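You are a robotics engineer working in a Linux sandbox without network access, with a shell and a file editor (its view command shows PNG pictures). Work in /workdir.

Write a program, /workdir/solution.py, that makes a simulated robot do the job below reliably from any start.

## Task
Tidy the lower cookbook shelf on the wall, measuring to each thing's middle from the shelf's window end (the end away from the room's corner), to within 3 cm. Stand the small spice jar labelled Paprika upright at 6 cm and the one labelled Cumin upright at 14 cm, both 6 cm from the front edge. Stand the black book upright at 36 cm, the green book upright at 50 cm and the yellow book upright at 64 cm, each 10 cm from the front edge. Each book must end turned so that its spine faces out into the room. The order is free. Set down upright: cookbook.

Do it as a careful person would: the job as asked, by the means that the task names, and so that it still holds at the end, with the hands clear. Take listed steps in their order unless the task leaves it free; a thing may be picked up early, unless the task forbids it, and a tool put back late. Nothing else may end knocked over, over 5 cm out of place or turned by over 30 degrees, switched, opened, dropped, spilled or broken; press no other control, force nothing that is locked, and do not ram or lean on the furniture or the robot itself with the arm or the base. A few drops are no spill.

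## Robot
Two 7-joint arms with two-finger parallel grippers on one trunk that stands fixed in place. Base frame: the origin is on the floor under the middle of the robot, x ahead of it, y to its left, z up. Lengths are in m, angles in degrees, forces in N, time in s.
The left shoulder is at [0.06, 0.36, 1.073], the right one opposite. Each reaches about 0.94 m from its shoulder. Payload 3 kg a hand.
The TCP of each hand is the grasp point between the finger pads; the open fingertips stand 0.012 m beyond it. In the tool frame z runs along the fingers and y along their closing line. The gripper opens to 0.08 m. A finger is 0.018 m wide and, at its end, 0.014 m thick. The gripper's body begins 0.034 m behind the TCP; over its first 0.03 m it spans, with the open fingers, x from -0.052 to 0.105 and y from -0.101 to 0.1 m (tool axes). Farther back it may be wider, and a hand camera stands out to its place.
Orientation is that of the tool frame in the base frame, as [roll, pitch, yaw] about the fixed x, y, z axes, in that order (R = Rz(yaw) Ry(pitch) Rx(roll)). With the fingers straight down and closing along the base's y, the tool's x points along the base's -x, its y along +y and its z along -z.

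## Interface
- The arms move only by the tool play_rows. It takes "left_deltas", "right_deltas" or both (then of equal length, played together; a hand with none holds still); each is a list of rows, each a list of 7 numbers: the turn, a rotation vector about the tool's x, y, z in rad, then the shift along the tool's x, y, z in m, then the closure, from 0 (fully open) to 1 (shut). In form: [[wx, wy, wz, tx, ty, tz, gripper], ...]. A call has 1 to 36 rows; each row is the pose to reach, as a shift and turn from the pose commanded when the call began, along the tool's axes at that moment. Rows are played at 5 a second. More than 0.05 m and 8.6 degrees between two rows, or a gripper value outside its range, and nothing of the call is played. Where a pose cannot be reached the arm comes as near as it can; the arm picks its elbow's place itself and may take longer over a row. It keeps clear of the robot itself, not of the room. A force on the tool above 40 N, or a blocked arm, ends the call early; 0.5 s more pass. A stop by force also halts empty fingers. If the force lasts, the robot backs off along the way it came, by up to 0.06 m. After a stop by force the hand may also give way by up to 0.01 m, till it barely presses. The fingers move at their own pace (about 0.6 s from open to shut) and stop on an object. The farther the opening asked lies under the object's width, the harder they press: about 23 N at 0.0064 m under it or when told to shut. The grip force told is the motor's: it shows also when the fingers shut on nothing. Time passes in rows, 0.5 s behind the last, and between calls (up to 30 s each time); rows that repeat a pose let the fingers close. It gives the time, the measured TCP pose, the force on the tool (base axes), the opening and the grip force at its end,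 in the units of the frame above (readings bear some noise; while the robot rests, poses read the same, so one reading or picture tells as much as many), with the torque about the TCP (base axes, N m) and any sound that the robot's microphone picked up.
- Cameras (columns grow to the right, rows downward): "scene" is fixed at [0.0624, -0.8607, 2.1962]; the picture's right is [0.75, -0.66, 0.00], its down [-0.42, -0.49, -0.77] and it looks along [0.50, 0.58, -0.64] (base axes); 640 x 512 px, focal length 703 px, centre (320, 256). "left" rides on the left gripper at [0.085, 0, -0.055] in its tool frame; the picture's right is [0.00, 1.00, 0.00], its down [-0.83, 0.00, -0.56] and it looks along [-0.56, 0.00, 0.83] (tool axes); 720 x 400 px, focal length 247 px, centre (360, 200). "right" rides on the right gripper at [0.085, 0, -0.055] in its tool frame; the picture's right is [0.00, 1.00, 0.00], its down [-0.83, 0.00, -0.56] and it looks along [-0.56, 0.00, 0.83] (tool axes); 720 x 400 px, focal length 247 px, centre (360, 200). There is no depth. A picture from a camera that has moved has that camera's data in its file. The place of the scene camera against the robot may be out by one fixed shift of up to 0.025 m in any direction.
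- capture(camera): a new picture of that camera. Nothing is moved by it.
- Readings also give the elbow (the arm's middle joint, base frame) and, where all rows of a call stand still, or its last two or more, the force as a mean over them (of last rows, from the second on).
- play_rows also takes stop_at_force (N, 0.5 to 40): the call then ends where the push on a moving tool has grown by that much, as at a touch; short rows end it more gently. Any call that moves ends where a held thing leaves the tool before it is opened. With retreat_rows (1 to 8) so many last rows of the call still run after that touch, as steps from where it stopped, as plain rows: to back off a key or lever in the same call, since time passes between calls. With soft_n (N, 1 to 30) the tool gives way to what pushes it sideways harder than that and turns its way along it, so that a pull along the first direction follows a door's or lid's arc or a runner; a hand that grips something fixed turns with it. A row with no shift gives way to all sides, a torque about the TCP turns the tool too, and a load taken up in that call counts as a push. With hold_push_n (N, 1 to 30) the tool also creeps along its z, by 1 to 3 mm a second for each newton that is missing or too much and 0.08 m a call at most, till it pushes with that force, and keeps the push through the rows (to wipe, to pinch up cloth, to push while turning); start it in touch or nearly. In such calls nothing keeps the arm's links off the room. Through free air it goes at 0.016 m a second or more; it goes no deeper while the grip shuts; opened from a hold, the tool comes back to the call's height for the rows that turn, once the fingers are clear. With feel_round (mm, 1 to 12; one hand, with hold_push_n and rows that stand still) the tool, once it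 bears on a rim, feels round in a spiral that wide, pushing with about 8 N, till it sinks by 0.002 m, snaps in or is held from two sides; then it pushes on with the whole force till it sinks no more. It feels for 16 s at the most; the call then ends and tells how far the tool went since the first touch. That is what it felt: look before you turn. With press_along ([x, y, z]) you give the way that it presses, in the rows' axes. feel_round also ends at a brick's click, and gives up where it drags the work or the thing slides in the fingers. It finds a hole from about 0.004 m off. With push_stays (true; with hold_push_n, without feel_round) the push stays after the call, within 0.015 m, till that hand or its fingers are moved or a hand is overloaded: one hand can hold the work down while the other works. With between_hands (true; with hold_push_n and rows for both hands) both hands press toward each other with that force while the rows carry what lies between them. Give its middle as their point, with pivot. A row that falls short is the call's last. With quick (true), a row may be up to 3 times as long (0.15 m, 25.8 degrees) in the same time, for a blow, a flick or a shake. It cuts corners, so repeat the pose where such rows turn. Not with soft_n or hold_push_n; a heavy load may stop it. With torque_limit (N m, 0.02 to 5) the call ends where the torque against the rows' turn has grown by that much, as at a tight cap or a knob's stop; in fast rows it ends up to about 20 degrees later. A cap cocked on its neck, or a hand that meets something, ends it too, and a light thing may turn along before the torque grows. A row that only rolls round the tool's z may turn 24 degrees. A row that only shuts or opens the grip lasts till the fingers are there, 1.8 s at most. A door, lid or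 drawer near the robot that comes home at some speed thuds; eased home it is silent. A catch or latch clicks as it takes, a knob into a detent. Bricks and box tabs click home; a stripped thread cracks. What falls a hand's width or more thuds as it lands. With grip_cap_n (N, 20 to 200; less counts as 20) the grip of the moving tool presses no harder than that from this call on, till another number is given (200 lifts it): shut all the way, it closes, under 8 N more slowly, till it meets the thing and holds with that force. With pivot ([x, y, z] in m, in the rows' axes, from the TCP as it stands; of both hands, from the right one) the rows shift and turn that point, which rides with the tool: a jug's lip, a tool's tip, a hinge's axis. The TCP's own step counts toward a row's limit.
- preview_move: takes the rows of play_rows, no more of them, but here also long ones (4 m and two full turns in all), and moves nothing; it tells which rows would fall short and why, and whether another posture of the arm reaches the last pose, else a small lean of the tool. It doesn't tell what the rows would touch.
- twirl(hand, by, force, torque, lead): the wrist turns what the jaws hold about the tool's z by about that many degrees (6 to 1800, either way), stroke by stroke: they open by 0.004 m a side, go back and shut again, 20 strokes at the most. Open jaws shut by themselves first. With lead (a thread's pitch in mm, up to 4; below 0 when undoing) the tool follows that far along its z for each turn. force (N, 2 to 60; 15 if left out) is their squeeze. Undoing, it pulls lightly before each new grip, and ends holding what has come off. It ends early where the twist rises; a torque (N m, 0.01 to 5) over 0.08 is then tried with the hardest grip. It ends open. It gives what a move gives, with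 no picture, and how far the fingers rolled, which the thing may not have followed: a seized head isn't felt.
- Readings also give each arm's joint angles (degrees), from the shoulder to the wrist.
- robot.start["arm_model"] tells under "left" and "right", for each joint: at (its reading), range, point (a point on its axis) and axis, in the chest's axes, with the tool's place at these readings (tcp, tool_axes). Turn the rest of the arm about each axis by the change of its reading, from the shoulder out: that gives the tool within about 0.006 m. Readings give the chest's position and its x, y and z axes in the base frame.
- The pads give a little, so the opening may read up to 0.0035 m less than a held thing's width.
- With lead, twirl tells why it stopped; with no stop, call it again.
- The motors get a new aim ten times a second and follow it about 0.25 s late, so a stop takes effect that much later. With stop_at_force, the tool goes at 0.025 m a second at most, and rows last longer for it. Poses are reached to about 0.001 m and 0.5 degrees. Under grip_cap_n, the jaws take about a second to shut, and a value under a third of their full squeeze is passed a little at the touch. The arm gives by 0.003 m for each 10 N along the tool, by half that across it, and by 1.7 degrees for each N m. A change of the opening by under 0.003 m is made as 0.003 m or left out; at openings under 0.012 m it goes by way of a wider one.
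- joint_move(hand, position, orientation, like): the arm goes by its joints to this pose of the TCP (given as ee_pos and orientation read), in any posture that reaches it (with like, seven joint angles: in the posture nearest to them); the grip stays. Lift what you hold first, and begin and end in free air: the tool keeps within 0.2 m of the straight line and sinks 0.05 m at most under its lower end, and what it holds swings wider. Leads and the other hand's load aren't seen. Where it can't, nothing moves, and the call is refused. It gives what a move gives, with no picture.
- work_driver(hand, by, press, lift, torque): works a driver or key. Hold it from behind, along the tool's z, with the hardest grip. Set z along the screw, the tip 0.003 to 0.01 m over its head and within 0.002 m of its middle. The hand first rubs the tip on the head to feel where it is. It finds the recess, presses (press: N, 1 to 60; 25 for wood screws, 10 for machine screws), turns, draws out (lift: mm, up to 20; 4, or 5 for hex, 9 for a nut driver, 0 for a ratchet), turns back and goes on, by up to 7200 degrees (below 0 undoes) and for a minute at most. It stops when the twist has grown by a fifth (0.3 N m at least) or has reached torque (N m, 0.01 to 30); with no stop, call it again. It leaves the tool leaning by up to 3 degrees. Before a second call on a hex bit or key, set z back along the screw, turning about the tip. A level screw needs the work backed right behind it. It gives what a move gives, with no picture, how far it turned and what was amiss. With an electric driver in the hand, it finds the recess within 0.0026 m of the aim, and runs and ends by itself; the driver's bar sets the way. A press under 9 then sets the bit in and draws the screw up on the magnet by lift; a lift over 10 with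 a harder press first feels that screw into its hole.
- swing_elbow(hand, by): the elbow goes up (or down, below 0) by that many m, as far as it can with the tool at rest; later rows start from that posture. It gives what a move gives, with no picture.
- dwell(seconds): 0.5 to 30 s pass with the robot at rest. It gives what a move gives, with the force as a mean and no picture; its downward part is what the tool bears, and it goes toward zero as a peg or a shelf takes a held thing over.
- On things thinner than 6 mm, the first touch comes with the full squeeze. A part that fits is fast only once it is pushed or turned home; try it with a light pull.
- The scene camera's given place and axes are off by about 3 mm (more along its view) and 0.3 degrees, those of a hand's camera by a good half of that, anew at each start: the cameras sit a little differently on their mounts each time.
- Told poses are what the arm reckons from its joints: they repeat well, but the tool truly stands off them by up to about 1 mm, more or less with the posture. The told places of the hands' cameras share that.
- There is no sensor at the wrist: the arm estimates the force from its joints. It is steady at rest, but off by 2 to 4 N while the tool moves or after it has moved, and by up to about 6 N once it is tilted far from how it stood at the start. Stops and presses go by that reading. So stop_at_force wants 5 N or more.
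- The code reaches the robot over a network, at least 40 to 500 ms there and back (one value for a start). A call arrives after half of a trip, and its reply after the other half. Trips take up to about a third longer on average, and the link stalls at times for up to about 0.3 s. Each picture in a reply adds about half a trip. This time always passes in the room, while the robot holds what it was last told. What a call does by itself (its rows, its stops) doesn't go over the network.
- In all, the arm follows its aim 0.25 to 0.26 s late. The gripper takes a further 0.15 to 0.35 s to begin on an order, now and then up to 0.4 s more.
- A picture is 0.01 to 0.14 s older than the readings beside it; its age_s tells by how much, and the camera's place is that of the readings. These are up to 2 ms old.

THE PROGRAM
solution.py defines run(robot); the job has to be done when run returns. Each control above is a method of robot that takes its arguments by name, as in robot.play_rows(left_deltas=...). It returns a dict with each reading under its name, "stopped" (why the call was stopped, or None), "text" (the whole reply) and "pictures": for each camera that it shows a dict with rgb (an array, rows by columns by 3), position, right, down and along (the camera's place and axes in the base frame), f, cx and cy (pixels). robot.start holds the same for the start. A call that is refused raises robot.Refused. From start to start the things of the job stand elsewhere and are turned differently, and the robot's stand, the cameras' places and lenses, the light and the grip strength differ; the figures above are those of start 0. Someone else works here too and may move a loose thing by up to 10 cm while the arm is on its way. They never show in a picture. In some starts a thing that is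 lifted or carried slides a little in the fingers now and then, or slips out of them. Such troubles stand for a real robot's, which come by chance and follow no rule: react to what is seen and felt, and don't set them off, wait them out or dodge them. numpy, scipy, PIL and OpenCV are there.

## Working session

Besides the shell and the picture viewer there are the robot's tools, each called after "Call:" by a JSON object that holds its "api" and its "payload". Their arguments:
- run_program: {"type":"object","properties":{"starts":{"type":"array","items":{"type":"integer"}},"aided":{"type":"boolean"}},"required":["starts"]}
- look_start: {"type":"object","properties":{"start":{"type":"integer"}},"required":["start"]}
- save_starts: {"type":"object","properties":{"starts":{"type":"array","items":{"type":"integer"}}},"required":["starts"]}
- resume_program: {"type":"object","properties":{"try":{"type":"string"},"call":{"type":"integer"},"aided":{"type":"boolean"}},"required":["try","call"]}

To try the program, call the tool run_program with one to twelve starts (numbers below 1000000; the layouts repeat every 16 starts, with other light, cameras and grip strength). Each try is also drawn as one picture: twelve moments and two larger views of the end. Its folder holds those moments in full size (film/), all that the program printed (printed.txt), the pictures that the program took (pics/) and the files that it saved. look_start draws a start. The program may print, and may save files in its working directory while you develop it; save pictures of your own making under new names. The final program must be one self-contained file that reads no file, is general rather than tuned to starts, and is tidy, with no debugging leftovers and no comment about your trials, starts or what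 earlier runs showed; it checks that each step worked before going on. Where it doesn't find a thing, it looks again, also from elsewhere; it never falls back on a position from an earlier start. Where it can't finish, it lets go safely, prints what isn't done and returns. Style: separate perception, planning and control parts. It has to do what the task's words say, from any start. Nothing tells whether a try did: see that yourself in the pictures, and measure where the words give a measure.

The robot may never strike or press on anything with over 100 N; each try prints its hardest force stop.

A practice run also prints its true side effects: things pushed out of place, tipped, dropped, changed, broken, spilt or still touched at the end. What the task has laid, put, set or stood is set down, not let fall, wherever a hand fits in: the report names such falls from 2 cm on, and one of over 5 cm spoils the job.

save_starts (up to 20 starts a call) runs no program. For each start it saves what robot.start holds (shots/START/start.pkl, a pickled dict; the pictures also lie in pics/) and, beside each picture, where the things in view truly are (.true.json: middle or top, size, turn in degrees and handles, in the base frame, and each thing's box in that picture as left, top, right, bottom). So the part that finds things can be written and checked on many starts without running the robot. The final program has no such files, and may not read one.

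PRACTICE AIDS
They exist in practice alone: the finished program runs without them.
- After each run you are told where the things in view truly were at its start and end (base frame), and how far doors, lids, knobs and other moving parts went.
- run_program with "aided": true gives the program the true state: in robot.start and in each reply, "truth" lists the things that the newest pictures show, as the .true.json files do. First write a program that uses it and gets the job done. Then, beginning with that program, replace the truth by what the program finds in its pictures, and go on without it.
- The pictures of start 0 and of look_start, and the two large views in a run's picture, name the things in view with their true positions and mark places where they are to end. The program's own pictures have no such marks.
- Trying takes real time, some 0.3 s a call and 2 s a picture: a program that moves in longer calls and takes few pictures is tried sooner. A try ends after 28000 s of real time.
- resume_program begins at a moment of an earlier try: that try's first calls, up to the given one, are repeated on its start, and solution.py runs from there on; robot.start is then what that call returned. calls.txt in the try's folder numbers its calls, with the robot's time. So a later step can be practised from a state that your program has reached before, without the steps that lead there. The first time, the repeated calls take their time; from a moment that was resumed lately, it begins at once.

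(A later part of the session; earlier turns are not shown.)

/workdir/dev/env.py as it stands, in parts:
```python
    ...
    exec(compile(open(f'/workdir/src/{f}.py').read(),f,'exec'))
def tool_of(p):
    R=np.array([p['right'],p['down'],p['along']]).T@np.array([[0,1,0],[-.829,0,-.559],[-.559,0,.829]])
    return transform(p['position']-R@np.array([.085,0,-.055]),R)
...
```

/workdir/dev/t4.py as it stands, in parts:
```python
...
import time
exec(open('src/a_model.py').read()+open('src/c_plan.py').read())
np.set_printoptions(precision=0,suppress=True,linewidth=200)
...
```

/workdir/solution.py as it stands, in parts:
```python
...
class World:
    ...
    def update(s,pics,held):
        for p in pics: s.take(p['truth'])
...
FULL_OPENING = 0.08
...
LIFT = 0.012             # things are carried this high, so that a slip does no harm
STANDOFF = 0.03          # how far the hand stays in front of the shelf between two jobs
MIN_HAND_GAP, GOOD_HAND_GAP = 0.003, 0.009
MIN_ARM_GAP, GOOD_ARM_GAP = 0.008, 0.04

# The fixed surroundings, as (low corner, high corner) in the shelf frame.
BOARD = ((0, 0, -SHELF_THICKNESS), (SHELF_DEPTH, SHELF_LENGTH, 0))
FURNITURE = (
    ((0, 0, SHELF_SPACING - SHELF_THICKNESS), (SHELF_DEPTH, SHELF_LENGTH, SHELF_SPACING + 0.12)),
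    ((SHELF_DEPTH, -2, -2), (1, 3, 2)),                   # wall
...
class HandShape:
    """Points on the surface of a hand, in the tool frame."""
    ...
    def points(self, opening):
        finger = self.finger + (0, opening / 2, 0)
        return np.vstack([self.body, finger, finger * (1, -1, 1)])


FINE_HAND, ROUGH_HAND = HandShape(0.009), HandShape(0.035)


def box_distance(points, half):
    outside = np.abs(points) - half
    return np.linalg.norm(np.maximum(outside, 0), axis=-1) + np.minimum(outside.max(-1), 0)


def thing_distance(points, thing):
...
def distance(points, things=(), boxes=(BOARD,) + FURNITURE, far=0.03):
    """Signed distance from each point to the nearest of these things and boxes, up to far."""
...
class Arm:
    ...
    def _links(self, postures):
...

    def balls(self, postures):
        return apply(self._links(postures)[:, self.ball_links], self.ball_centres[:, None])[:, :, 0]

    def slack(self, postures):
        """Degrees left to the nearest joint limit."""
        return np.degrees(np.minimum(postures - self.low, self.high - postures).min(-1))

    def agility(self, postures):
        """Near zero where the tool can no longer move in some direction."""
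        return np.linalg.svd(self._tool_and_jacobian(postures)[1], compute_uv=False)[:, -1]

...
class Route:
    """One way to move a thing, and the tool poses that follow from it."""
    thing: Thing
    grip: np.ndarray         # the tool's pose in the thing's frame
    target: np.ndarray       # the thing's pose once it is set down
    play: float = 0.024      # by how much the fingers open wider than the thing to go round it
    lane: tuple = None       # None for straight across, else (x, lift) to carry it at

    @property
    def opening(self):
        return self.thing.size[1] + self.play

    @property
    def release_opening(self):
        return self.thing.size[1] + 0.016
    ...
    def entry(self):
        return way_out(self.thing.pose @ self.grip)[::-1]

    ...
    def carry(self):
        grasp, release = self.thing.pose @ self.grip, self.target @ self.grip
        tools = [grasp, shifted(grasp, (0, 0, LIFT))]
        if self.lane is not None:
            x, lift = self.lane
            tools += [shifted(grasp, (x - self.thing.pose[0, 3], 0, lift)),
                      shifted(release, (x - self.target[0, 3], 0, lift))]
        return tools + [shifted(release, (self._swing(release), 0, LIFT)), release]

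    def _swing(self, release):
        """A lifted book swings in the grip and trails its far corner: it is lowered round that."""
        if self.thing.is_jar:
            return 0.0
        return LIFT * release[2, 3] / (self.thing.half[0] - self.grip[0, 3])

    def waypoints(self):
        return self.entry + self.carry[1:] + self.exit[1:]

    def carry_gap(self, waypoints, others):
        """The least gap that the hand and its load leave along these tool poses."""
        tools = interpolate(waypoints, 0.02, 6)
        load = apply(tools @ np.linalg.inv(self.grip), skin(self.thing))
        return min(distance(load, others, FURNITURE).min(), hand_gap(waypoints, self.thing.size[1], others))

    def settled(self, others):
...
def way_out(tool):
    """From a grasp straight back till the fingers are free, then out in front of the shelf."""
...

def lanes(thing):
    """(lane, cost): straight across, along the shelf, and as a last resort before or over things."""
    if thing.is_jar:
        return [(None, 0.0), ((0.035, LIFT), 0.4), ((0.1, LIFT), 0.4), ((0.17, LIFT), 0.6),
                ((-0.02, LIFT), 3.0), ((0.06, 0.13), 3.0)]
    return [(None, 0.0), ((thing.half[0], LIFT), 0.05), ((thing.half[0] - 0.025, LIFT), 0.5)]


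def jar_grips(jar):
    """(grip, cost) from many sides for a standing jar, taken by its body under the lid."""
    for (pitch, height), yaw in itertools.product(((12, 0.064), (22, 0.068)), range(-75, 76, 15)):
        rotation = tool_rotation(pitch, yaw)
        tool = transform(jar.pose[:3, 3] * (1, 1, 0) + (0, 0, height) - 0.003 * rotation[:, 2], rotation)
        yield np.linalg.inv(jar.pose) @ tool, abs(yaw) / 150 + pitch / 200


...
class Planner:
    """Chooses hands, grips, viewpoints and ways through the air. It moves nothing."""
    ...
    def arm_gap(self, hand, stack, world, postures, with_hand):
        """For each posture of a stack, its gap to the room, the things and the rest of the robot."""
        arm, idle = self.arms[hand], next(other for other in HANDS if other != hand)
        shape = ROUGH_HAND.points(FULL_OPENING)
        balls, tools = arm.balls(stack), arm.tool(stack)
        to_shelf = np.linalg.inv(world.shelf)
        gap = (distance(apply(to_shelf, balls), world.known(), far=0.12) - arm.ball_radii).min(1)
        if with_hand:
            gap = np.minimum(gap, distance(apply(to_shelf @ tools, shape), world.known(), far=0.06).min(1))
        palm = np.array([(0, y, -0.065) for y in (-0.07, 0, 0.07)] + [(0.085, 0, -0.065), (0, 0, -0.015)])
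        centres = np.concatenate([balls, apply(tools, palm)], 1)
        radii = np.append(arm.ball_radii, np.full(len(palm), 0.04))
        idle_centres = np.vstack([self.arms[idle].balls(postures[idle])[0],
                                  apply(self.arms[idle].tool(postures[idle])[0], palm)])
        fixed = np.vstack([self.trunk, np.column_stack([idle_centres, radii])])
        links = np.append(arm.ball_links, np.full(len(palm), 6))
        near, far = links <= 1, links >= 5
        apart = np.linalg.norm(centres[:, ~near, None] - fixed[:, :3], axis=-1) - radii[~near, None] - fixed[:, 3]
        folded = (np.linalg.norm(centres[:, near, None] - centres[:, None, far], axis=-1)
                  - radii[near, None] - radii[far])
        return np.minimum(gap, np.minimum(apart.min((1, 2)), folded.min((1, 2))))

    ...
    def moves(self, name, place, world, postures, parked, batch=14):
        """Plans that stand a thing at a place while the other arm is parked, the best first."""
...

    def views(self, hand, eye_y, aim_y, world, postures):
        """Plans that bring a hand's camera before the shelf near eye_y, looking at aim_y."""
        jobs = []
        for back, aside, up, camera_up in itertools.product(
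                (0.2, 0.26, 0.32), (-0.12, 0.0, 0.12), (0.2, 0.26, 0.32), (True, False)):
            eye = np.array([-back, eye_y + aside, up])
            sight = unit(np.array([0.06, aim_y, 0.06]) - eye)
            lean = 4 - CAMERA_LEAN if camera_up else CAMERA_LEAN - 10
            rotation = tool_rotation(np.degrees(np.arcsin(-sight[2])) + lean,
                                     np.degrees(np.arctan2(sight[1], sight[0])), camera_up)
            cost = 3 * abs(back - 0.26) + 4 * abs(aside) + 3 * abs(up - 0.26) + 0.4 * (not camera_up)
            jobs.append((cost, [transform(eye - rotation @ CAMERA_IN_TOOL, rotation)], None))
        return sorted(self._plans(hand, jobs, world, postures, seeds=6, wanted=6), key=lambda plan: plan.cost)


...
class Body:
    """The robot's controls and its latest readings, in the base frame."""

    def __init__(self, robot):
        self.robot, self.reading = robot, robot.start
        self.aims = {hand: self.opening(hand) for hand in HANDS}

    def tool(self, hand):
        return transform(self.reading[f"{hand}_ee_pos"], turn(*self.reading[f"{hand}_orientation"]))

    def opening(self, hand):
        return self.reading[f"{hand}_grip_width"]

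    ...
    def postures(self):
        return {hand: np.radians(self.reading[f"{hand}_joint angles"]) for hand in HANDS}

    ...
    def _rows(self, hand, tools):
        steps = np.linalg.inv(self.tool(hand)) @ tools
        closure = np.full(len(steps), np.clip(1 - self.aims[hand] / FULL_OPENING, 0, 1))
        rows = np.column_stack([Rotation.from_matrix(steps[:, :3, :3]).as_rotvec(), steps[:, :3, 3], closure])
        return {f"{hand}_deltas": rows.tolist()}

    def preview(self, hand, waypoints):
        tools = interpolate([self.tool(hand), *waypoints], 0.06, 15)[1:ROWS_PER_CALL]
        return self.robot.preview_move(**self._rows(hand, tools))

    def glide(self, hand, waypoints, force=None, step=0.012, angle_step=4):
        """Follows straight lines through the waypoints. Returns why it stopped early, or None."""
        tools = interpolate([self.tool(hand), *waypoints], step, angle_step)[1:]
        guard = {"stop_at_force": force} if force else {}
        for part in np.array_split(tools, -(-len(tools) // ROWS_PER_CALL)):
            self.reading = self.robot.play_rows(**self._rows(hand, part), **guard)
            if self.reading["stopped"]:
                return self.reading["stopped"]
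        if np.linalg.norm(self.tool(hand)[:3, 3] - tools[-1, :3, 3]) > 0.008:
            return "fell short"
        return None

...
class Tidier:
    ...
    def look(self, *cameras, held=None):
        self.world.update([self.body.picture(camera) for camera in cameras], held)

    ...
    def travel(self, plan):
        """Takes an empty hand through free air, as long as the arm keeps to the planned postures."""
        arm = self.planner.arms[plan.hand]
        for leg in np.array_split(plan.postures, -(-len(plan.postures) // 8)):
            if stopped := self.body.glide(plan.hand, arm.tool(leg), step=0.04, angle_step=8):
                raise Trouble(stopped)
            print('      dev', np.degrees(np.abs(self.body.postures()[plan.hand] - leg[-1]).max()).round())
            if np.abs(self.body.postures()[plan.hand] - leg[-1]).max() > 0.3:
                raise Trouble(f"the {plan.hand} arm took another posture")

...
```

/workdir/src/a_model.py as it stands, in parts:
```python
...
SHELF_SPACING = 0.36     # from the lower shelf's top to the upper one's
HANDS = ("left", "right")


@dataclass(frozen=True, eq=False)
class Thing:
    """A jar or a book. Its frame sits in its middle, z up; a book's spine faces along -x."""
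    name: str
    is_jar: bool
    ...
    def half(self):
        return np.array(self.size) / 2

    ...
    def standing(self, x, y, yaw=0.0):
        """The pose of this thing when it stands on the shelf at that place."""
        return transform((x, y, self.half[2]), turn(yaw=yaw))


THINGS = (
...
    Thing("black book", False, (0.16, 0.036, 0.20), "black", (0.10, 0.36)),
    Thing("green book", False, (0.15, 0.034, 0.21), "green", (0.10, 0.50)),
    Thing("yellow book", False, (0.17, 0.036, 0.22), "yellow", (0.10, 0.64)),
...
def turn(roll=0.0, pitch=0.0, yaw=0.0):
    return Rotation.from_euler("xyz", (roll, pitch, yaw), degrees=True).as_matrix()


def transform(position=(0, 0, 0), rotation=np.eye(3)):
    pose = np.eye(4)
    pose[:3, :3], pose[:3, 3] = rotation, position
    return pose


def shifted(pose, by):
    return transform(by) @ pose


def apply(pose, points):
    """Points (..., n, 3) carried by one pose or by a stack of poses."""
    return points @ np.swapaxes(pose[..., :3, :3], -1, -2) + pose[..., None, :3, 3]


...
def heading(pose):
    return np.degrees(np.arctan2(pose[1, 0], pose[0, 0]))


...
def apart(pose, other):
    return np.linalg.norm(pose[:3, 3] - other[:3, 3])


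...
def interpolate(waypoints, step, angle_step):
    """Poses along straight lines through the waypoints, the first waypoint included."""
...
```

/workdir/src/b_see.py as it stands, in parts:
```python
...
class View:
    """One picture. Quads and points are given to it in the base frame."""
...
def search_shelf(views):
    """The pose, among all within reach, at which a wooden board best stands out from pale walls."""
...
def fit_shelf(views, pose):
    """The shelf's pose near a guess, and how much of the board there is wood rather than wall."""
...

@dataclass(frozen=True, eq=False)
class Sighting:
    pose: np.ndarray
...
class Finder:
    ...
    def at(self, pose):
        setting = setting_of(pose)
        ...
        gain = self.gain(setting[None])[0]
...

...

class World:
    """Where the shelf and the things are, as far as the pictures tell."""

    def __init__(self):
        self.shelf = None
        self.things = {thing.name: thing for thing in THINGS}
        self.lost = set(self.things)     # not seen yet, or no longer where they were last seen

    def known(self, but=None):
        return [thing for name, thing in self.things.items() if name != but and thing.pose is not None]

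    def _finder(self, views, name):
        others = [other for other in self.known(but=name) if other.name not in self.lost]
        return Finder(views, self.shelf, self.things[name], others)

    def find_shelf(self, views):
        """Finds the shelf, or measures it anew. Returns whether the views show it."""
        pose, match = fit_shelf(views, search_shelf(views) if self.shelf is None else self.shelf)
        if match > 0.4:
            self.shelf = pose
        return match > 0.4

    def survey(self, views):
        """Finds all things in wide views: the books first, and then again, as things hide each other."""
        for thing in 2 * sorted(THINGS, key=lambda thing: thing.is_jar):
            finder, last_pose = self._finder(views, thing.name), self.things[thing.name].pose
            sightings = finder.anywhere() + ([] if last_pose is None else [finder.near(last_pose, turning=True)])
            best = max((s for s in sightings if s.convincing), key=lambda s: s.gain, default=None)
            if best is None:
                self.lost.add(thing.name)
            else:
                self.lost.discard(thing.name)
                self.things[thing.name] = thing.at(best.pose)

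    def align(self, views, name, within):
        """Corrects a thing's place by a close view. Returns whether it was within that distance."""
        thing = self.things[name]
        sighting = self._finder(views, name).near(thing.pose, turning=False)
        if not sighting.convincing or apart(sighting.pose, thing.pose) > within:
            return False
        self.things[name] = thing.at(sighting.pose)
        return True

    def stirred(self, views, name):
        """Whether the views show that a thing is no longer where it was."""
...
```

```bash
cd /workdir; python3 - <<'EOF'
p=open('src/c_plan.py').read()
def rep(a,b,cnt=1):
    global p
    assert p.count(a)>=1,a
    p=p.replace(a,b)
rep('''MIN_ARM_GAP, GOOD_ARM_GAP = 0.008, 0.04
''','''MIN_ARM_GAP, GOOD_ARM_GAP = 0.008, 0.04
PLACE_TOLERANCE, TURN_TOLERANCE = 0.018, 14.0
''')
rep('''FURNITURE = (
''','''CONTENTS = ((0, 0, 0), (SHELF_DEPTH, SHELF_LENGTH, 0.23))   # wherever a thing could stand
FURNITURE = (
''')
rep('''FINE_HAND, ROUGH_HAND = HandShape(0.009), HandShape(0.035)
''','''FINE_HAND, ROUGH_HAND = HandShape(0.009), HandShape(0.035)

# Balls (x, y, z, radius) in the tool frame round the palm with its camera, and round a shut finger.
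PALM = np.array([(0, y, -0.068, 0.037) for y in (-0.075, -0.025, 0.025, 0.075)]
                + [(0.045, 0, -0.072, 0.02), (0.087, 0, -0.066, 0.034)])
FINGER = np.array([(0, 0.007, 0.001, 0.014), (0, 0.015, -0.014, 0.012), (0, 0.021, -0.027, 0.013),
                   (0, 0.024, -0.04, 0.018)])
''')
rep('''    def balls(self, postures):
        return apply(self._links(postures)[:, self.ball_links], self.ball_centres[:, None])[:, :, 0]
''','''    def balls(self, postures):
        return apply(self._links(postures)[:, self.ball_links], self.ball_centres[:, None])[:, :, 0]

    def cover(self, posture, tool, opening):
        """Balls (x, y, z, radius) round the whole arm and its hand."""
        finger = FINGER + (0, opening / 2, 0, 0)
        hand = np.vstack([PALM, finger, finger * (1, -1, 1, 1)])
        return np.vstack([np.column_stack([self.balls(posture)[0], self.ball_radii]),
                          np.column_stack([apply(tool, hand[:, :3]), hand[:, 3]])])
''')
a=p.index("        if with_hand:\n"); b=p.index("        near, far = links <= 1")
p=p[:a]+'''        if with_hand:
            gap = np.minimum(gap, distance(apply(to_shelf @ tools, shape), world.known(),
                                           (BOARD, CONTENTS) + FURNITURE, far=0.06).min(1))
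        palm = np.vstack([PALM, (0, 0, -0.015, 0.04)])
        centres = np.concatenate([balls, apply(tools, palm[:, :3])], 1)
        radii = np.append(arm.ball_radii, palm[:, 3])
        idle_tool = self.arms[idle].tool(postures[idle])[0]
        fixed = np.vstack([self.trunk, self.arms[idle].cover(postures[idle], idle_tool, FULL_OPENING)])
        links = np.append(arm.ball_links, np.full(len(palm), 6))
'''+p[b:]
rep("        apart = np.linalg.norm(centres[:, ~near","        clear = np.linalg.norm(centres[:, ~near")
rep("np.minimum(apart.min((1, 2))","np.minimum(clear.min((1, 2))")
# lanes: always low over the shelf
rep("    lane: tuple = None       # None for straight across, else (x, lift) to carry it at","    lane: float = None       # None for straight across, else how far from the front edge it is carried")
a=p.index("        if self.lane is not None:"); b=p.index("    def waypoints(self):")
p=p[:a]+'''        if self.lane is not None:
            tools += [shifted(grasp, (self.lane - self.thing.pose[0, 3], 0, LIFT)),
                      shifted(release, (self.lane - self.target[0, 3], 0, LIFT))]
        return tools + [shifted(release, LIFT * self._rise), release]

    @property
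    def _rise(self):
        """A lifted book swings in the grip and trails its far corner: it is lowered round that."""
        lever = self.thing.half[0] - self.grip[0, 3]
        return np.array([0.0 if self.thing.is_jar else (self.target @ self.grip)[2, 3] / lever, 0.0, 1.0])

    def landing(self, tool):
        """Where the tool goes from anywhere on the way to stand its load firmly on the shelf."""
        return shifted(tool, ((self.target @ self.grip)[2, 3] - 0.002 - tool[2, 3]) * self._rise)

    def left_at(self, tool):
        """The thing as it stands when the tool lets go of it at that pose."""
        pose = tool @ np.linalg.inv(self.grip)
        return self.thing.at(self.thing.standing(*pose[:2, 3], 0.0 if self.thing.is_jar else heading(pose)))

'''+p[b:]
a=p.index("def lanes(thing):"); b=p.index("def jar_grips")
p=p[:a]+'''def lanes(thing):
    """(lane, cost): straight across, or along the shelf at some distance from its front edge."""
    if thing.is_jar:
        return [(None, 0.0), (0.035, 0.4), (0.1, 0.4), (0.17, 0.6)]
    return [(None, 0.0), (thing.half[0], 0.05), (thing.half[0] - 0.025, 0.5)]


'''+p[b:]
rep('''@dataclass(frozen=True, eq=False)
class Plan:''','''def in_place(thing):
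    return (np.linalg.norm(thing.pose[:2, 3] - thing.goal) < PLACE_TOLERANCE
            and (thing.is_jar or abs(heading(thing.pose)) < TURN_TOLERANCE))


def clearings(thing, others):
    """(other thing, place) for moves that may clear the way for a thing, the likeliest first."""
    low, high = sorted((thing.pose[1, 3], thing.goal[1]))
    for other in sorted(others, key=lambda other: abs(other.pose[1, 3] - (low + high) / 2)):
        if low - 0.16 < other.pose[1, 3] < high + 0.16:
            depths = (0.14, 0.06) if other.is_jar else (0.1,)
            spots = [(x, other.pose[1, 3] + by) for by in (0, 0.05, -0.05, 0.11, -0.11, 0.2) for x in depths]
            for place in [other.goal] + spots:
                if np.linalg.norm(other.pose[:2, 3] - place) > 0.03 and 0.05 < place[1] < SHELF_LENGTH - 0.05:
                    yield other, place


@dataclass(frozen=True, eq=False)
class Plan:''')
rep('''    def views(self, hand''','''    def next_moves(self, world, postures, parked):
        """Plans for the next move: a thing to its place, or else something out of its way."""
        for thing in world.known():
            if in_place(thing):
                continue
            if plans := self.moves(thing.name, thing.goal, world, postures, parked):
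                return plans
            for other, place in clearings(thing, world.known(but=thing.name)):
                after = world.supposing(other.at(other.standing(*place)))
                if (self.moves(thing.name, thing.goal, after, parked, parked)
                        and (plans := self.moves(other.name, place, world, postures, parked))):
                    return plans
        return []

    def views(self, hand''')
open('src/c_plan.py','w').write(p)
s=open('src/b_see.py').read()
s=s.replace('''    def _finder(self, views, name):''','''    def put(self, thing):
        self.things[thing.name] = thing

    def supposing(self, thing):
        """A copy of the world in which one thing stands elsewhere."""
        return replace(self, things={**self.things, thing.name: thing})

    def _finder(self, views, name):''')
a=s.index("class World:"); b=s.index("    def known(")
s=s[:a]+'''@dataclass(eq=False)
class World:
    """Where the shelf and the things are, as far as the pictures tell."""
    things: dict
    lost: set                # names of things not seen yet, or not seen where they were
    shelf: np.ndarray = None

'''+s[b:]
s=s.replace("self.things[thing.name] = thing.at(best.pose)","self.put(thing.at(best.pose))").replace("self.things[name] = thing.at(sighting.pose)","self.put(thing.at(sighting.pose))")
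a=s.index("        pose, match = fit_shelf(views, search"); b=s.index("    def survey(")
s=s[:a]+'''        pose, match = (None, 0.0) if self.shelf is None else fit_shelf(views, self.shelf)
        if match < 0.5:
            pose, match = fit_shelf(views, search_shelf(views))
        if match >= 0.5:
            self.shelf = pose
        return match >= 0.5

'''+s[b:]
open('src/b_see.py','w').write(s)
e=open('dev/env.py').read()
e=e.replace("def tool_of(p):","_W=World\ndef World(): return _W({t.name:t for t in THINGS},{t.name for t in THINGS})\ndef tool_of(p):")
open('dev/env.py','w').write(e)
EOF
cat > src/d_control.py <<'EOF'
# ======================================================================================
# Control
# ======================================================================================

ROWS_PER_CALL = 34
MOST_ROUNDS = 40
# Where along the shelf a hand's camera stands and where it looks: when parked, and when searching.
WATCH = {"left": (0.72, 0.6), "right": (0.1, 0.25)}
SEARCH = (("right", 0.36, 0.4), ("left", 0.52, 0.5), ("right", -0.04, 0.2), ("left", 0.84, 0.7))


class Trouble(Exception):
    """A step did not work, but the job can go on after a new look."""


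class Stuck(Exception):
    """The job cannot go on."""


class Body:
    """The robot's controls and its latest readings, in the base frame."""

    def __init__(self, robot, arms):
        self.robot, self.arms, self.reading = robot, arms, robot.start
        self.aims = {hand: self.opening(hand) for hand in HANDS}

    def tool(self, hand):
        return transform(self.reading[f"{hand}_ee_pos"], turn(*self.reading[f"{hand}_orientation"]))

    def opening(self, hand):
        return self.reading[f"{hand}_grip_width"]

    def holds(self, hand, width):
        return self.aims[hand] == 0 and abs(self.opening(hand) - width) < 0.005

    def postures(self):
        return {hand: np.radians(self.reading[f"{hand}_joint angles"]) for hand in HANDS}

    def _view(self, picture):
        return View(picture, np.vstack([self.arms[hand].cover(posture, self.tool(hand), self.opening(hand))
                                        for hand, posture in self.postures().items()]))

    def first_views(self):
        return [self._view(picture) for picture in self.robot.start["pictures"].values()]

    def view(self, camera):
        return self._view(self._call("capture", camera=camera)["pictures"][camera])

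    def _call(self, control, **arguments):
        try:
            return getattr(self.robot, control)(**arguments)
        except self.robot.Refused as refusal:
            raise Trouble(f"{control} was refused: {refusal}") from refusal

    def _rows(self, hand, tools):
        steps = np.linalg.inv(self.tool(hand)) @ tools
        closure = np.full(len(steps), np.clip(1 - self.aims[hand] / FULL_OPENING, 0, 1))
        rows = np.column_stack([Rotation.from_matrix(steps[:, :3, :3]).as_rotvec(), steps[:, :3, 3], closure])
        return {f"{hand}_deltas": rows.tolist()}

    def can_follow(self, hand, waypoints):
        tools = interpolate([self.tool(hand), *waypoints], 0.06, 15)[1:ROWS_PER_CALL]
        return "every row is in reach" in self._call("preview_move", **self._rows(hand, tools))["text"]

    def glide(self, hand, waypoints, force=None, step=0.012, angle_step=4):
        """Follows straight lines through the waypoints. Returns why it stopped early, or None."""
        tools = interpolate([self.tool(hand), *waypoints], step, angle_step)[1:]
        guard = {"stop_at_force": force} if force else {}
        for part in np.array_split(tools, -(-len(tools) // ROWS_PER_CALL)):
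            self.reading = self._call("play_rows", **self._rows(hand, part), **guard)
            if self.reading["stopped"]:
                return self.reading["stopped"]
        return f"the {hand} hand fell short" if apart(self.tool(hand), tools[-1]) > 0.008 else None

    def set_fingers(self, hand, opening):
        self.aims[hand] = opening
        self.reading = self._call("play_rows", **self._rows(hand, np.array([self.tool(hand)] * 3)))


class Tidier:
    """Does the job: look, choose a move, make it, check it. Poses are in the shelf frame."""

    def __init__(self, robot):
        self.planner = Planner(robot.start)
        self.body = Body(robot, self.planner.arms)
        self.world = World({thing.name: thing for thing in THINGS}, {thing.name for thing in THINGS})
        self.parked = {}         # the posture in which each hand last watched the shelf
        self.surveyed = False    # whether nothing has happened since the last full look
        self.alarms = []         # things that seemed to have moved since the last finished move
        self.setbacks = 0        # troubles since the last finished move

    # ---- moving a hand

    def tool(self, hand):
        return np.linalg.inv(self.world.shelf) @ self.body.tool(hand)

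    def glide(self, hand, waypoints, **limits):
        if stopped := self.body.glide(hand, self.world.shelf @ np.array(waypoints), **limits):
            raise Trouble(stopped)

    def travel(self, plan):
        """Takes an empty hand through free air, as long as the arm keeps to the planned postures."""
        arm = self.planner.arms[plan.hand]
        for leg in np.array_split(plan.postures, -(-len(plan.postures) // 8)):
            if stopped := self.body.glide(plan.hand, arm.tool(leg), step=0.04, angle_step=8):
                raise Trouble(stopped)
            if np.abs(self.body.postures()[plan.hand] - leg[-1]).max() > 0.3:
                raise Trouble(f"the {plan.hand} arm took another posture")

    def withdraw(self, hand):
        if apply(self.tool(hand), ROUGH_HAND.points(FULL_OPENING))[:, 0].max() > -STANDOFF / 2:
            self.glide(hand, way_out(self.tool(hand))[1:], force=10)

    def go_and_look(self, hand, eye_y, aim_y):
        self.withdraw(hand)
        plans = self.planner.views(hand, eye_y, aim_y, self.world, self.body.postures())
        if not plans:
            raise Trouble(f"the {hand} hand finds no way to its viewpoint")
        self.travel(plans[0])

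    def is_parked(self, hand):
        return hand in self.parked and np.abs(self.body.postures()[hand] - self.parked[hand]).max() < 0.1

    def park(self, hand):
        if not self.is_parked(hand):
            self.go_and_look(hand, *WATCH[hand])
            self.parked[hand] = self.body.postures()[hand]

    # ---- looking

    def find_shelf(self):
        """Finds the shelf roughly. Where that fails, the hands draw back and look to either side."""
        if self.world.find_shelf(self.body.first_views()):
            return
        for yaw in (30, -60):
            for hand in HANDS:
                tool = self.body.tool(hand)
                aside = transform(tool[:3, 3] - (0.03, 0, 0), turn(yaw=yaw) @ tool[:3, :3])
                self.body.glide(hand, [aside], force=10)
            if self.world.find_shelf([self.body.view(camera) for camera in HANDS + ("scene",)]):
                return
        raise Stuck("the shelf is not to be seen")

    def survey(self):
        """Both hands stand back and everything is measured, from more places if something is missing."""
        for hand in sorted(HANDS, key=lambda hand: -self.tool(hand)[0, 3]):
            self.park(hand)
        views = [self.body.view(hand) for hand in HANDS]
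        if not self.world.known() and not self.world.find_shelf(views):
            self.parked.clear()
            raise Trouble("the shelf is not where it seemed to be")
        self.world.survey(views)
        for hand, eye_y, aim_y in SEARCH:
            if self.world.lost:
                self.go_and_look(hand, eye_y, aim_y)
                self.world.survey(views + [self.body.view(hand)])
                self.park(hand)
        if self.world.lost:
            raise Stuck("not found standing on the shelf: " + ", ".join(sorted(self.world.lost)))
        self.surveyed = True

    def watch(self, hand, but):
        """Makes sure that the other things have stayed put. Returns the hand's own view."""
        views = {camera: self.body.view(camera) for camera in HANDS}
        for thing in self.world.known(but):
            if self.alarms.count(thing.name) < 2 and self.world.stirred(views.values(), thing.name):
                self.alarms.append(thing.name)
                raise Trouble(f"the {thing.name} seems to have moved")
        return views[hand]

    def aim(self, hand, route):
        """Looks at the thing from close by, and fits the route to where it is."""
        name = route.thing.name
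        if not self.world.align([self.watch(hand, but=name)], name, within=0.013):
            raise Trouble(f"the {name} is not where it was")
        settled = replace(route, thing=self.world.things[name]).settled(self.world.known(but=name))
        if settled is None:
            raise Trouble(f"there is no room to move the {name} that way")
        return settled[0]

    # ---- handling a thing

    def reach(self, hand, route):
        """Brings the open fingers round the thing. Returns the route as fitted on the way."""
        route = self.aim(hand, route)
        self.body.set_fingers(hand, route.opening)
        if not self.body.can_follow(hand, self.world.shelf @ np.array(route.waypoints())):
            raise Trouble(f"the {hand} arm cannot follow the route")
        self.glide(hand, route.entry[:2])
        route = self.aim(hand, route)
        self.glide(hand, route.entry[1:], force=9)
        if self.world.stirred([self.body.view(hand)], route.thing.name):
            raise Trouble(f"the {route.thing.name} is not between the fingers")
        return route

    def check_grip(self, hand, thing):
        if not self.body.holds(hand, thing.size[1]):
            raise Trouble(f"the {thing.name} is not in the grip")

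    def carry(self, hand, route):
        """Grips the thing, lifts it a little and takes it over its place, leg by leg."""
        self.body.set_fingers(hand, 0.0)
        self.check_grip(hand, route.thing)
        self.glide(hand, route.carry[1:2], step=0.004)
        tools = interpolate(route.carry[1:-1], 0.02, 6)
        for leg in np.array_split(tools, -(-len(tools) // 7)):
            self.check_grip(hand, route.thing)
            self.glide(hand, leg, force=14)
            self.world.put(route.thing.at(self.tool(hand) @ np.linalg.inv(route.grip)))
            self.watch(hand, but=route.thing.name)

    def set_down(self, hand, route):
        """Lowers what the hand holds till the shelf bears it, and lets go."""
        if self.body.holds(hand, route.thing.size[1]):
            landing = self.world.shelf @ route.landing(self.tool(hand))
            self.body.glide(hand, [landing], force=7 if route.thing.is_jar else 18)
        self.world.put(route.left_at(self.tool(hand)))
        if self.body.opening(hand) > 0.003:
            self.body.set_fingers(hand, max(route.release_opening, self.body.opening(hand) + 0.012))

    def move(self, plan):
        hand, name = plan.hand, plan.route.thing.name
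        self.surveyed = False
        self.travel(plan)
        route = self.reach(hand, plan.route)
        try:
            self.carry(hand, route)
        finally:
            self.set_down(hand, route)
        self.withdraw(hand)
        if not self.world.align([self.watch(hand, but=name)], name, within=0.025):
            raise Trouble(f"the {name} does not stand where it was set down")
        self.alarms, self.setbacks = [], 0

    # ---- the whole job

    def undone(self):
        return [name for name, thing in self.world.things.items()
                if name in self.world.lost or not in_place(thing)]

    def advance(self):
        """Makes the next move, or first parks the hand that would be in its way."""
        plans = self.planner.next_moves(self.world, self.body.postures(), self.parked)
        if not plans and self.surveyed and self.setbacks >= 2:
            raise Stuck("there is no safe way to move what is left")
        if not plans:
            raise Trouble("no move was found")
        plan = plans[max(0, self.setbacks - 1) % len(plans)]
        if self.is_parked(other_hand(plan.hand)):
            self.move(plan)
        else:
            self.park(other_hand(plan.hand))

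    def work(self):
        self.find_shelf()
        in_doubt = True
        for _ in range(MOST_ROUNDS):
            try:
                if in_doubt or not self.undone():
                    self.survey()
                    in_doubt = False
                    if not self.undone():
                        return
                self.advance()
            except Trouble as trouble:
                print(f"Looking again: {trouble}")
                in_doubt, self.setbacks = True, self.setbacks + 1
        raise Stuck("too many attempts")

    def stand_clear(self):
        for hand in HANDS if self.world.shelf is not None else ():
            try:
                self.withdraw(hand)
            except Trouble as trouble:
                print(f"The {hand} hand could not draw back: {trouble}")


def run(robot):
    tidier = Tidier(robot)
    try:
        tidier.work()
        print("Done: both jars and all three books stand in their places.")
    except (Stuck, Trouble) as reason:
        tidier.stand_clear()
        print(f"Stopped, as {reason}. Not in place: {', '.join(tidier.undone()) or 'nothing known'}.")
EOF
python3 - <<'EOF'
m=open('/workdir/src/a_model.py').read()
m=m.replace('''THINGS = (
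''','''THINGS = (
''').replace('''HANDS = ("left", "right")

''','''HANDS = ("left", "right")


def other_hand(hand):
    return HANDS[1 - HANDS.index(hand)]

''')
open('/workdir/src/a_model.py','w').write(m)
p=open('/workdir/src/c_plan.py').read()
p=p.replace("next(other for other in HANDS if other != hand)","other_hand(hand)")
open('/workdir/src/c_plan.py','w').write(p)
EOF
cat > dev/trace.py <<'EOF'


import json as _json, time as _time
LOG=[]; STATE={}
def _true_things(truth, shelf):
    out={}
    for t in truth:
        if 'centre' not in t or 'size' not in t: continue
        name=t['name']
        if name=='cookbook': name={0.2:'black book',0.21:'green book',0.22:'yellow book'}.get(t['size'][2])
        if name in [T.name for T in THINGS]:
            p=apply(np.linalg.inv(shelf),np.array([t['centre']]))[0]
            if p[2]<0.3: out[name]=(p,(t['yaw']+90-heading(shelf)+180)%360-180,t['tilt'])
    return out
class _Spy:
    def __init__(s,r):
        s.r=r; s.start=r.start; s.Refused=r.Refused; s.last=r.start; s.n=0; s.seen={}; STATE['spy']=s
        for t in r.start.get('truth',[]):
            if t['name']=='lower cookbook shelf': STATE['shelf']=transform(t['top'],turn(yaw=t['yaw']-90))@transform((-0.11,-0.44,0))
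    def __getattr__(s,k):
        def f(**kw):
            try: rep=getattr(s.r,k)(**kw)
            except s.Refused as e:
                print('   REFUSED',k,e); raise
            S=STATE.get('shelf',STATE['tidier'].world.shelf)
            if k=='capture':
                s.n+=1; c=kw['camera']; p=rep['pictures'][c]; tr=rep.get('truth',[])
                LOG.append(dict(n=s.n,cam=c,pos=list(map(float,p['position'])),truth=tr,t=s.last['t'],w=s.last.get(c+'_grip_width'),gf=s.last.get(c+'_grip_force'),
                                reading={a:v for a,v in s.last.items() if a.startswith(HANDS)},shelf=None if STATE['tidier'].world.shelf is None else STATE['tidier'].world.shelf.tolist(),
                                things={t.name:t.pose.tolist() for t in STATE['tidier'].world.known()}))
                _json.dump(LOG,open('log.json','w'))
                ch=[]
                for n,(q,yaw,tl) in (_true_things(tr,S) if tr else {}).items():
                    v='%s(%.3f %.3f %.3f y%.0f t%.0f)'%(n[:3],*q,yaw,tl)
                    o=s.seen.get(n)
                    if o is None or np.abs(o[0]-q).max()>0.0015 or abs(o[2]-tl)>0: ch.append(v); s.seen[n]=(q,yaw,tl)
                _log('   %d pic'%s.n,c,*ch)
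            elif k=='preview_move': _log('      preview',rep['text'][:400])
            else:
                s.n+=1; s.last=rep; h=kw.get('hand') or ('left' if 'left_deltas' in kw else 'right')
                P=np.array(rep[h+'_ee_pos']); P=apply(np.linalg.inv(S),P[None])[0] if S is not None else P
                snd=[v for a,v in rep.items() if ('sound' in a or 'heard' in a) and v]
                if snd: print('sound',snd)
                _log('   %d'%s.n,k[:5],h,'t%.0f'%rep['t'],'(%.3f %.3f %.3f)'%tuple(P),'F',rep[h+'_contact_force'],'w',rep[h+'_grip_width'],rep[h+'_grip_force'],[round(v) for v in rep[h+'_joint angles']],(rep['stopped'] or '')[:250],*snd)
            return rep
        return f
_print=print
def _log(*a):
    with open('trace.txt','a') as f: _print(*a,file=f)
def print(*a):
    _log(*a); _print(*[str(x)[:170] for x in a])
def _wrap(cls,name,before=None,after=None):
    f=getattr(cls,name)
    def g(s,*a,**k):
        if before: before(s,*a,**k)
        r=f(s,*a,**k)
        if after: after(s,r,*a,**k)
        return r
    setattr(cls,name,g)
def _mv(s,plan):
    r=plan.route; g=r.entry[-1]
    print('MOVE',r.thing.name[:3],plan.hand,'c%.1f p%.0f y%.0f %s z%.3f d%.3f'%(plan.cost,np.degrees(np.arcsin(-g[2,2])),np.degrees(np.arctan2(g[1,2],g[0,2])),'up' if g[2,0]>0 else 'down',g[2,3],r.grip[0,3]+r.thing.half[0]),'' if np.allclose(r.target[:2,3],r.thing.goal) else 'ASIDE %s'%r.target[:2,3].round(3))
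def _desc(t): return '%s(%.0f %.0f%s)'%(t.name[:3],*(1000*t.pose[:2,3]),'' if t.is_jar else ' y%.0f'%heading(t.pose))
_wrap(Tidier,'__init__',after=lambda s,r,*a:STATE.update(tidier=s))
_wrap(Tidier,'move',before=_mv)
_wrap(World,'survey',after=lambda s,r,v:print('SURVEY',*[_desc(t) for t in s.known()],*sorted(s.lost)))
_wrap(World,'align',after=lambda s,r,v,n,**k:_log('      align',r,_desc(s.things[n])))
_run=run
def run(robot):
    t=_time.time(); _run(_Spy(robot)); print('END cpu %.0f real %.0f'%(_time.process_time(),_time.time()-t))
EOF
cat > dev/build.sh <<'EOF'
#!/bin/sh
cd /workdir
python3 - "$@" <<'PY'
import sys
parts=[open(f'src/{n}.py').read().strip() for n in ('a_model','b_see','c_plan','d_control')]
s='\n\n\n'.join(parts)+'\n'
if 'dev' in sys.argv: s+=open('dev/trace.py').read()
open('solution.py','w').write(s)
PY
EOF
chmod +x dev/build.sh; dev/build.sh dev; python3 -c "import solution"; cat dev/t4.py
```

```text
from common import *
import time
exec(open('src/a_model.py').read()+open('src/c_plan.py').read())
np.set_printoptions(precision=0,suppress=True,linewidth=200)
class W:
    def known(s,but=None): return [t for n,t in s.things.items() if n!=but and t.pose is not None]
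def true_world(i):
    w=W(); w.shelf=true_shelf(i); w.things={}
    for t,xy in zip(THINGS[2:],((0.085,0.603),(0.08,0.689),(0.09,0.779))): w.things[t.name]=t.at(t.standing(*xy))
    for c in ('scene','left','right'):
        for t in json.load(open(f'shots/{i}/pics/000_{c}.true.json'))['things']:
            for T in THINGS[:2]:
                if T.name==t['name']: w.things[T.name]=T.at(T.standing(*apply(np.linalg.inv(w.shelf),np.array([t['centre']]))[0,:2]))
    return w
if __name__=='__main__':
  for i in map(int,sys.argv[1:]):
    s=load(i); P=Planner(s); w=true_world(i); q={h:np.radians(s[h+'_joint angles']) for h in HANDS}
    print('== start',i); parked={}
    def watch(h):
        t=time.time(); v=P.views(h,*dict(left=(0.72,0.6),right=(0.1,0.25))[h],w,q)
        if not v: print('NO VIEW'); return
        T=np.linalg.inv(w.shelf)@P.arms[h].tool(v[0].postures[-1])[0]; q[h]=parked[h]=v[0].postures[-1]
        if len(sys.argv)<5: print('  view',h,round(v[0].cost,2),np.degrees(q[h]),apply(T,CAMERA_IN_TOOL[None])[0]*100,'up',T[2,0]>0,round(time.time()-t,1))
    watch('right'); watch('left'); last=None
    for T in THINGS:
        t=time.time(); pl=P.moves(T.name,T.goal,w,q,parked)
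        if not pl: print(T.name,'NO PLAN'); w.things[T.name]=T.at(T.standing(*T.goal)); continue
        p=pl[0]; r=p.route; g=r.entry[-1]; e=r.exit[0]
        if last and last!=p.hand: watch(last)
        last=p.hand
        st=p.postures[-1:]; a=P.arms[p.hand]; sl=99; ag=9
        for tp in interpolate(r.waypoints(),0.05,10): st,_=a.solve((w.shelf@tp)[None],st,8); sl=min(sl,a.slack(st)[0]); ag=min(ag,a.agility(st)[0])
        print(' ',T.name[:6],p.hand,round(p.cost,2),'p%.0f y%.0f->%.0f up %d z %.3f d %.3f'%(np.degrees(np.arcsin(-g[2,2])),np.degrees(np.arctan2(g[1,2],g[0,2])),np.degrees(np.arctan2(e[1,2],e[0,2])),g[2,0]>0,g[2,3],r.grip[0,3]+T.half[0]),np.degrees(p.postures[-1]),'sl %.0f/%.0f ag %.3f/%.3f'%(a.slack(p.postures).min(),sl,a.agility(p.postures).min(),ag),round(time.time()-t,1))
        q[p.hand]=st[0]
        w.things[T.name]=T.at(r.target)
```

```bash
cd /workdir; ls; ls dev src runs; wc -l src/*.py; cat dev/build.sh; cat src/a_model.py
```

```text
dev
pics
runs
shots
solution.py
src
start0
view
dev:
aid_world.py
build.sh
common.py
ctl.py
data.py
e1.py
e2.py
e3.py
env.py
kin.py
p1.py
p2.py
p3.py
p4.py
p5.py
p6.py
p7.py
p8.py
plotpx.py
px.npy
spheres.py
stats.py
t1.py
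t2.py
t3.py
t4.py
t5.py
t6.py
trace.py

runs:
003_start5
004_start0
005_start0
006_start5
007_start5
008_start5
009_start1
009_start11
009_start12
009_start2
009_start3
009_start6

src:
a_model.py
b_see.py
c_plan.py
d_control.py
  143 src/a_model.py
  388 src/b_see.py
  497 src/c_plan.py
  285 src/d_control.py
 1313 total
#!/bin/sh
cd /workdir
python3 - "$@" <<'PY'
import sys
parts=[open(f'src/{n}.py').read().strip() for n in ('a_model','b_see','c_plan','d_control')]
s='\n\n\n'.join(parts)+'\n'
if 'dev' in sys.argv: s+=open('dev/trace.py').read()
open('solution.py','w').write(s)
PY
"""Tidy the lower cookbook shelf: two spice jars and three books go to their places.

Things are described in the shelf frame: its origin is the corner of the shelf's top at the
window end of the front edge, x runs to the wall, y along the shelf and z up.
"""
import itertools
from dataclasses import dataclass, replace

import cv2
import numpy as np
from scipy.ndimage import map_coordinates
from scipy.spatial.transform import Rotation

# ======================================================================================
# The job and the room (metres)
# ======================================================================================

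SHELF_DEPTH, SHELF_LENGTH, SHELF_THICKNESS = 0.22, 0.88, 0.018
SHELF_HEIGHT = 1.16      # of the lower shelf's top above the floor
SHELF_SPACING = 0.36     # from the lower shelf's top to the upper one's
HANDS = ("left", "right")


def other_hand(hand):
    return HANDS[1 - HANDS.index(hand)]


@dataclass(frozen=True, eq=False)
class Thing:
    """A jar or a book. Its frame sits in its middle, z up; a book's spine faces along -x."""
    name: str
    is_jar: bool
    size: tuple
    colour: str
    goal: tuple              # (from the front edge, from the window end)
    pose: np.ndarray = None

    @property
    def half(self):
        return np.array(self.size) / 2

    def at(self, pose):
        return replace(self, pose=pose)

    def standing(self, x, y, yaw=0.0):
        """The pose of this thing when it stands on the shelf at that place."""
        return transform((x, y, self.half[2]), turn(yaw=yaw))


THINGS = (
    Thing("paprika jar", True, (0.044, 0.044, 0.102), "red", (0.06, 0.06)),
    Thing("cumin jar", True, (0.044, 0.044, 0.102), "green", (0.06, 0.14)),
    Thing("black book", False, (0.16, 0.036, 0.20), "black", (0.10, 0.36)),
    Thing("green book", False, (0.15, 0.034, 0.21), "green", (0.10, 0.50)),
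    Thing("yellow book", False, (0.17, 0.036, 0.22), "yellow", (0.10, 0.64)),
)


# ======================================================================================
# Geometry
# ======================================================================================

def turn(roll=0.0, pitch=0.0, yaw=0.0):
    return Rotation.from_euler("xyz", (roll, pitch, yaw), degrees=True).as_matrix()


def transform(position=(0, 0, 0), rotation=np.eye(3)):
    pose = np.eye(4)
    pose[:3, :3], pose[:3, 3] = rotation, position
    return pose


def shifted(pose, by):
    return transform(by) @ pose


def apply(pose, points):
    """Points (..., n, 3) carried by one pose or by a stack of poses."""
    return points @ np.swapaxes(pose[..., :3, :3], -1, -2) + pose[..., None, :3, 3]


def unit(vectors):
    return vectors / np.maximum(np.linalg.norm(vectors, axis=-1, keepdims=True), 1e-12)


def heading(pose):
    return np.degrees(np.arctan2(pose[1, 0], pose[0, 0]))


def tilt(pose):
    return np.degrees(np.arccos(np.clip(pose[2, 2], -1, 1)))


def apart(pose, other):
    return np.linalg.norm(pose[:3, 3] - other[:3, 3])


def grid(*axes):
    return np.stack(np.meshgrid(*axes, indexing="ij"), -1).reshape(-1, len(axes))


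def interpolate(waypoints, step, angle_step):
    """Poses along straight lines through the waypoints, the first waypoint included."""
    poses = [waypoints[0]]
    for a, b in zip(waypoints, waypoints[1:]):
        shift = b[:3, 3] - a[:3, 3]
        spin = Rotation.from_matrix(b[:3, :3] @ a[:3, :3].T).as_rotvec()
        count = max(1.0, np.linalg.norm(shift) / step, np.degrees(np.linalg.norm(spin)) / angle_step)
        shares = np.linspace(0, 1, int(np.ceil(count - 1e-6)) + 1)[1:]
        rotations = Rotation.from_rotvec(shares[:, None] * spin).as_matrix() @ a[:3, :3]
        poses += [transform(a[:3, 3] + s * shift, r) for s, r in zip(shares, rotations)]
    return np.array(poses)


def box_surface(low, high, spacing):
    """Points all over the surface of a box."""
    low, high = np.array(low, float), np.array(high, float)
    counts = np.ceil((high - low) / spacing).astype(int) + 1
    points = grid(*(np.linspace(a, b, n) for a, b, n in zip(low, high, counts)))
    return points[(np.isclose(points, low) | np.isclose(points, high)).any(1)]


def box_distance(points, half):
    outside = np.abs(points) - half
    return np.linalg.norm(np.maximum(outside, 0), axis=-1) + np.minimum(outside.max(-1), 0)


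def thing_distance(points, thing):
    local = (points - thing.pose[:3, 3]) @ thing.pose[:3, :3]
    if thing.is_jar:
        return box_distance(np.stack([np.hypot(local[..., 0], local[..., 1]), local[..., 2]], -1),
                            thing.half[1:])
    return box_distance(local, thing.half)


def skin(thing):
    """Points on the surface of a thing, in its own frame."""
    if not thing.is_jar:
        return box_surface(-thing.half, thing.half, 0.018)
    angle, z = grid(np.linspace(0, 2 * np.pi, 16, endpoint=False), np.linspace(-1, 1, 6)).T
    return np.stack([np.cos(angle), np.sin(angle), z], -1) * thing.half
```

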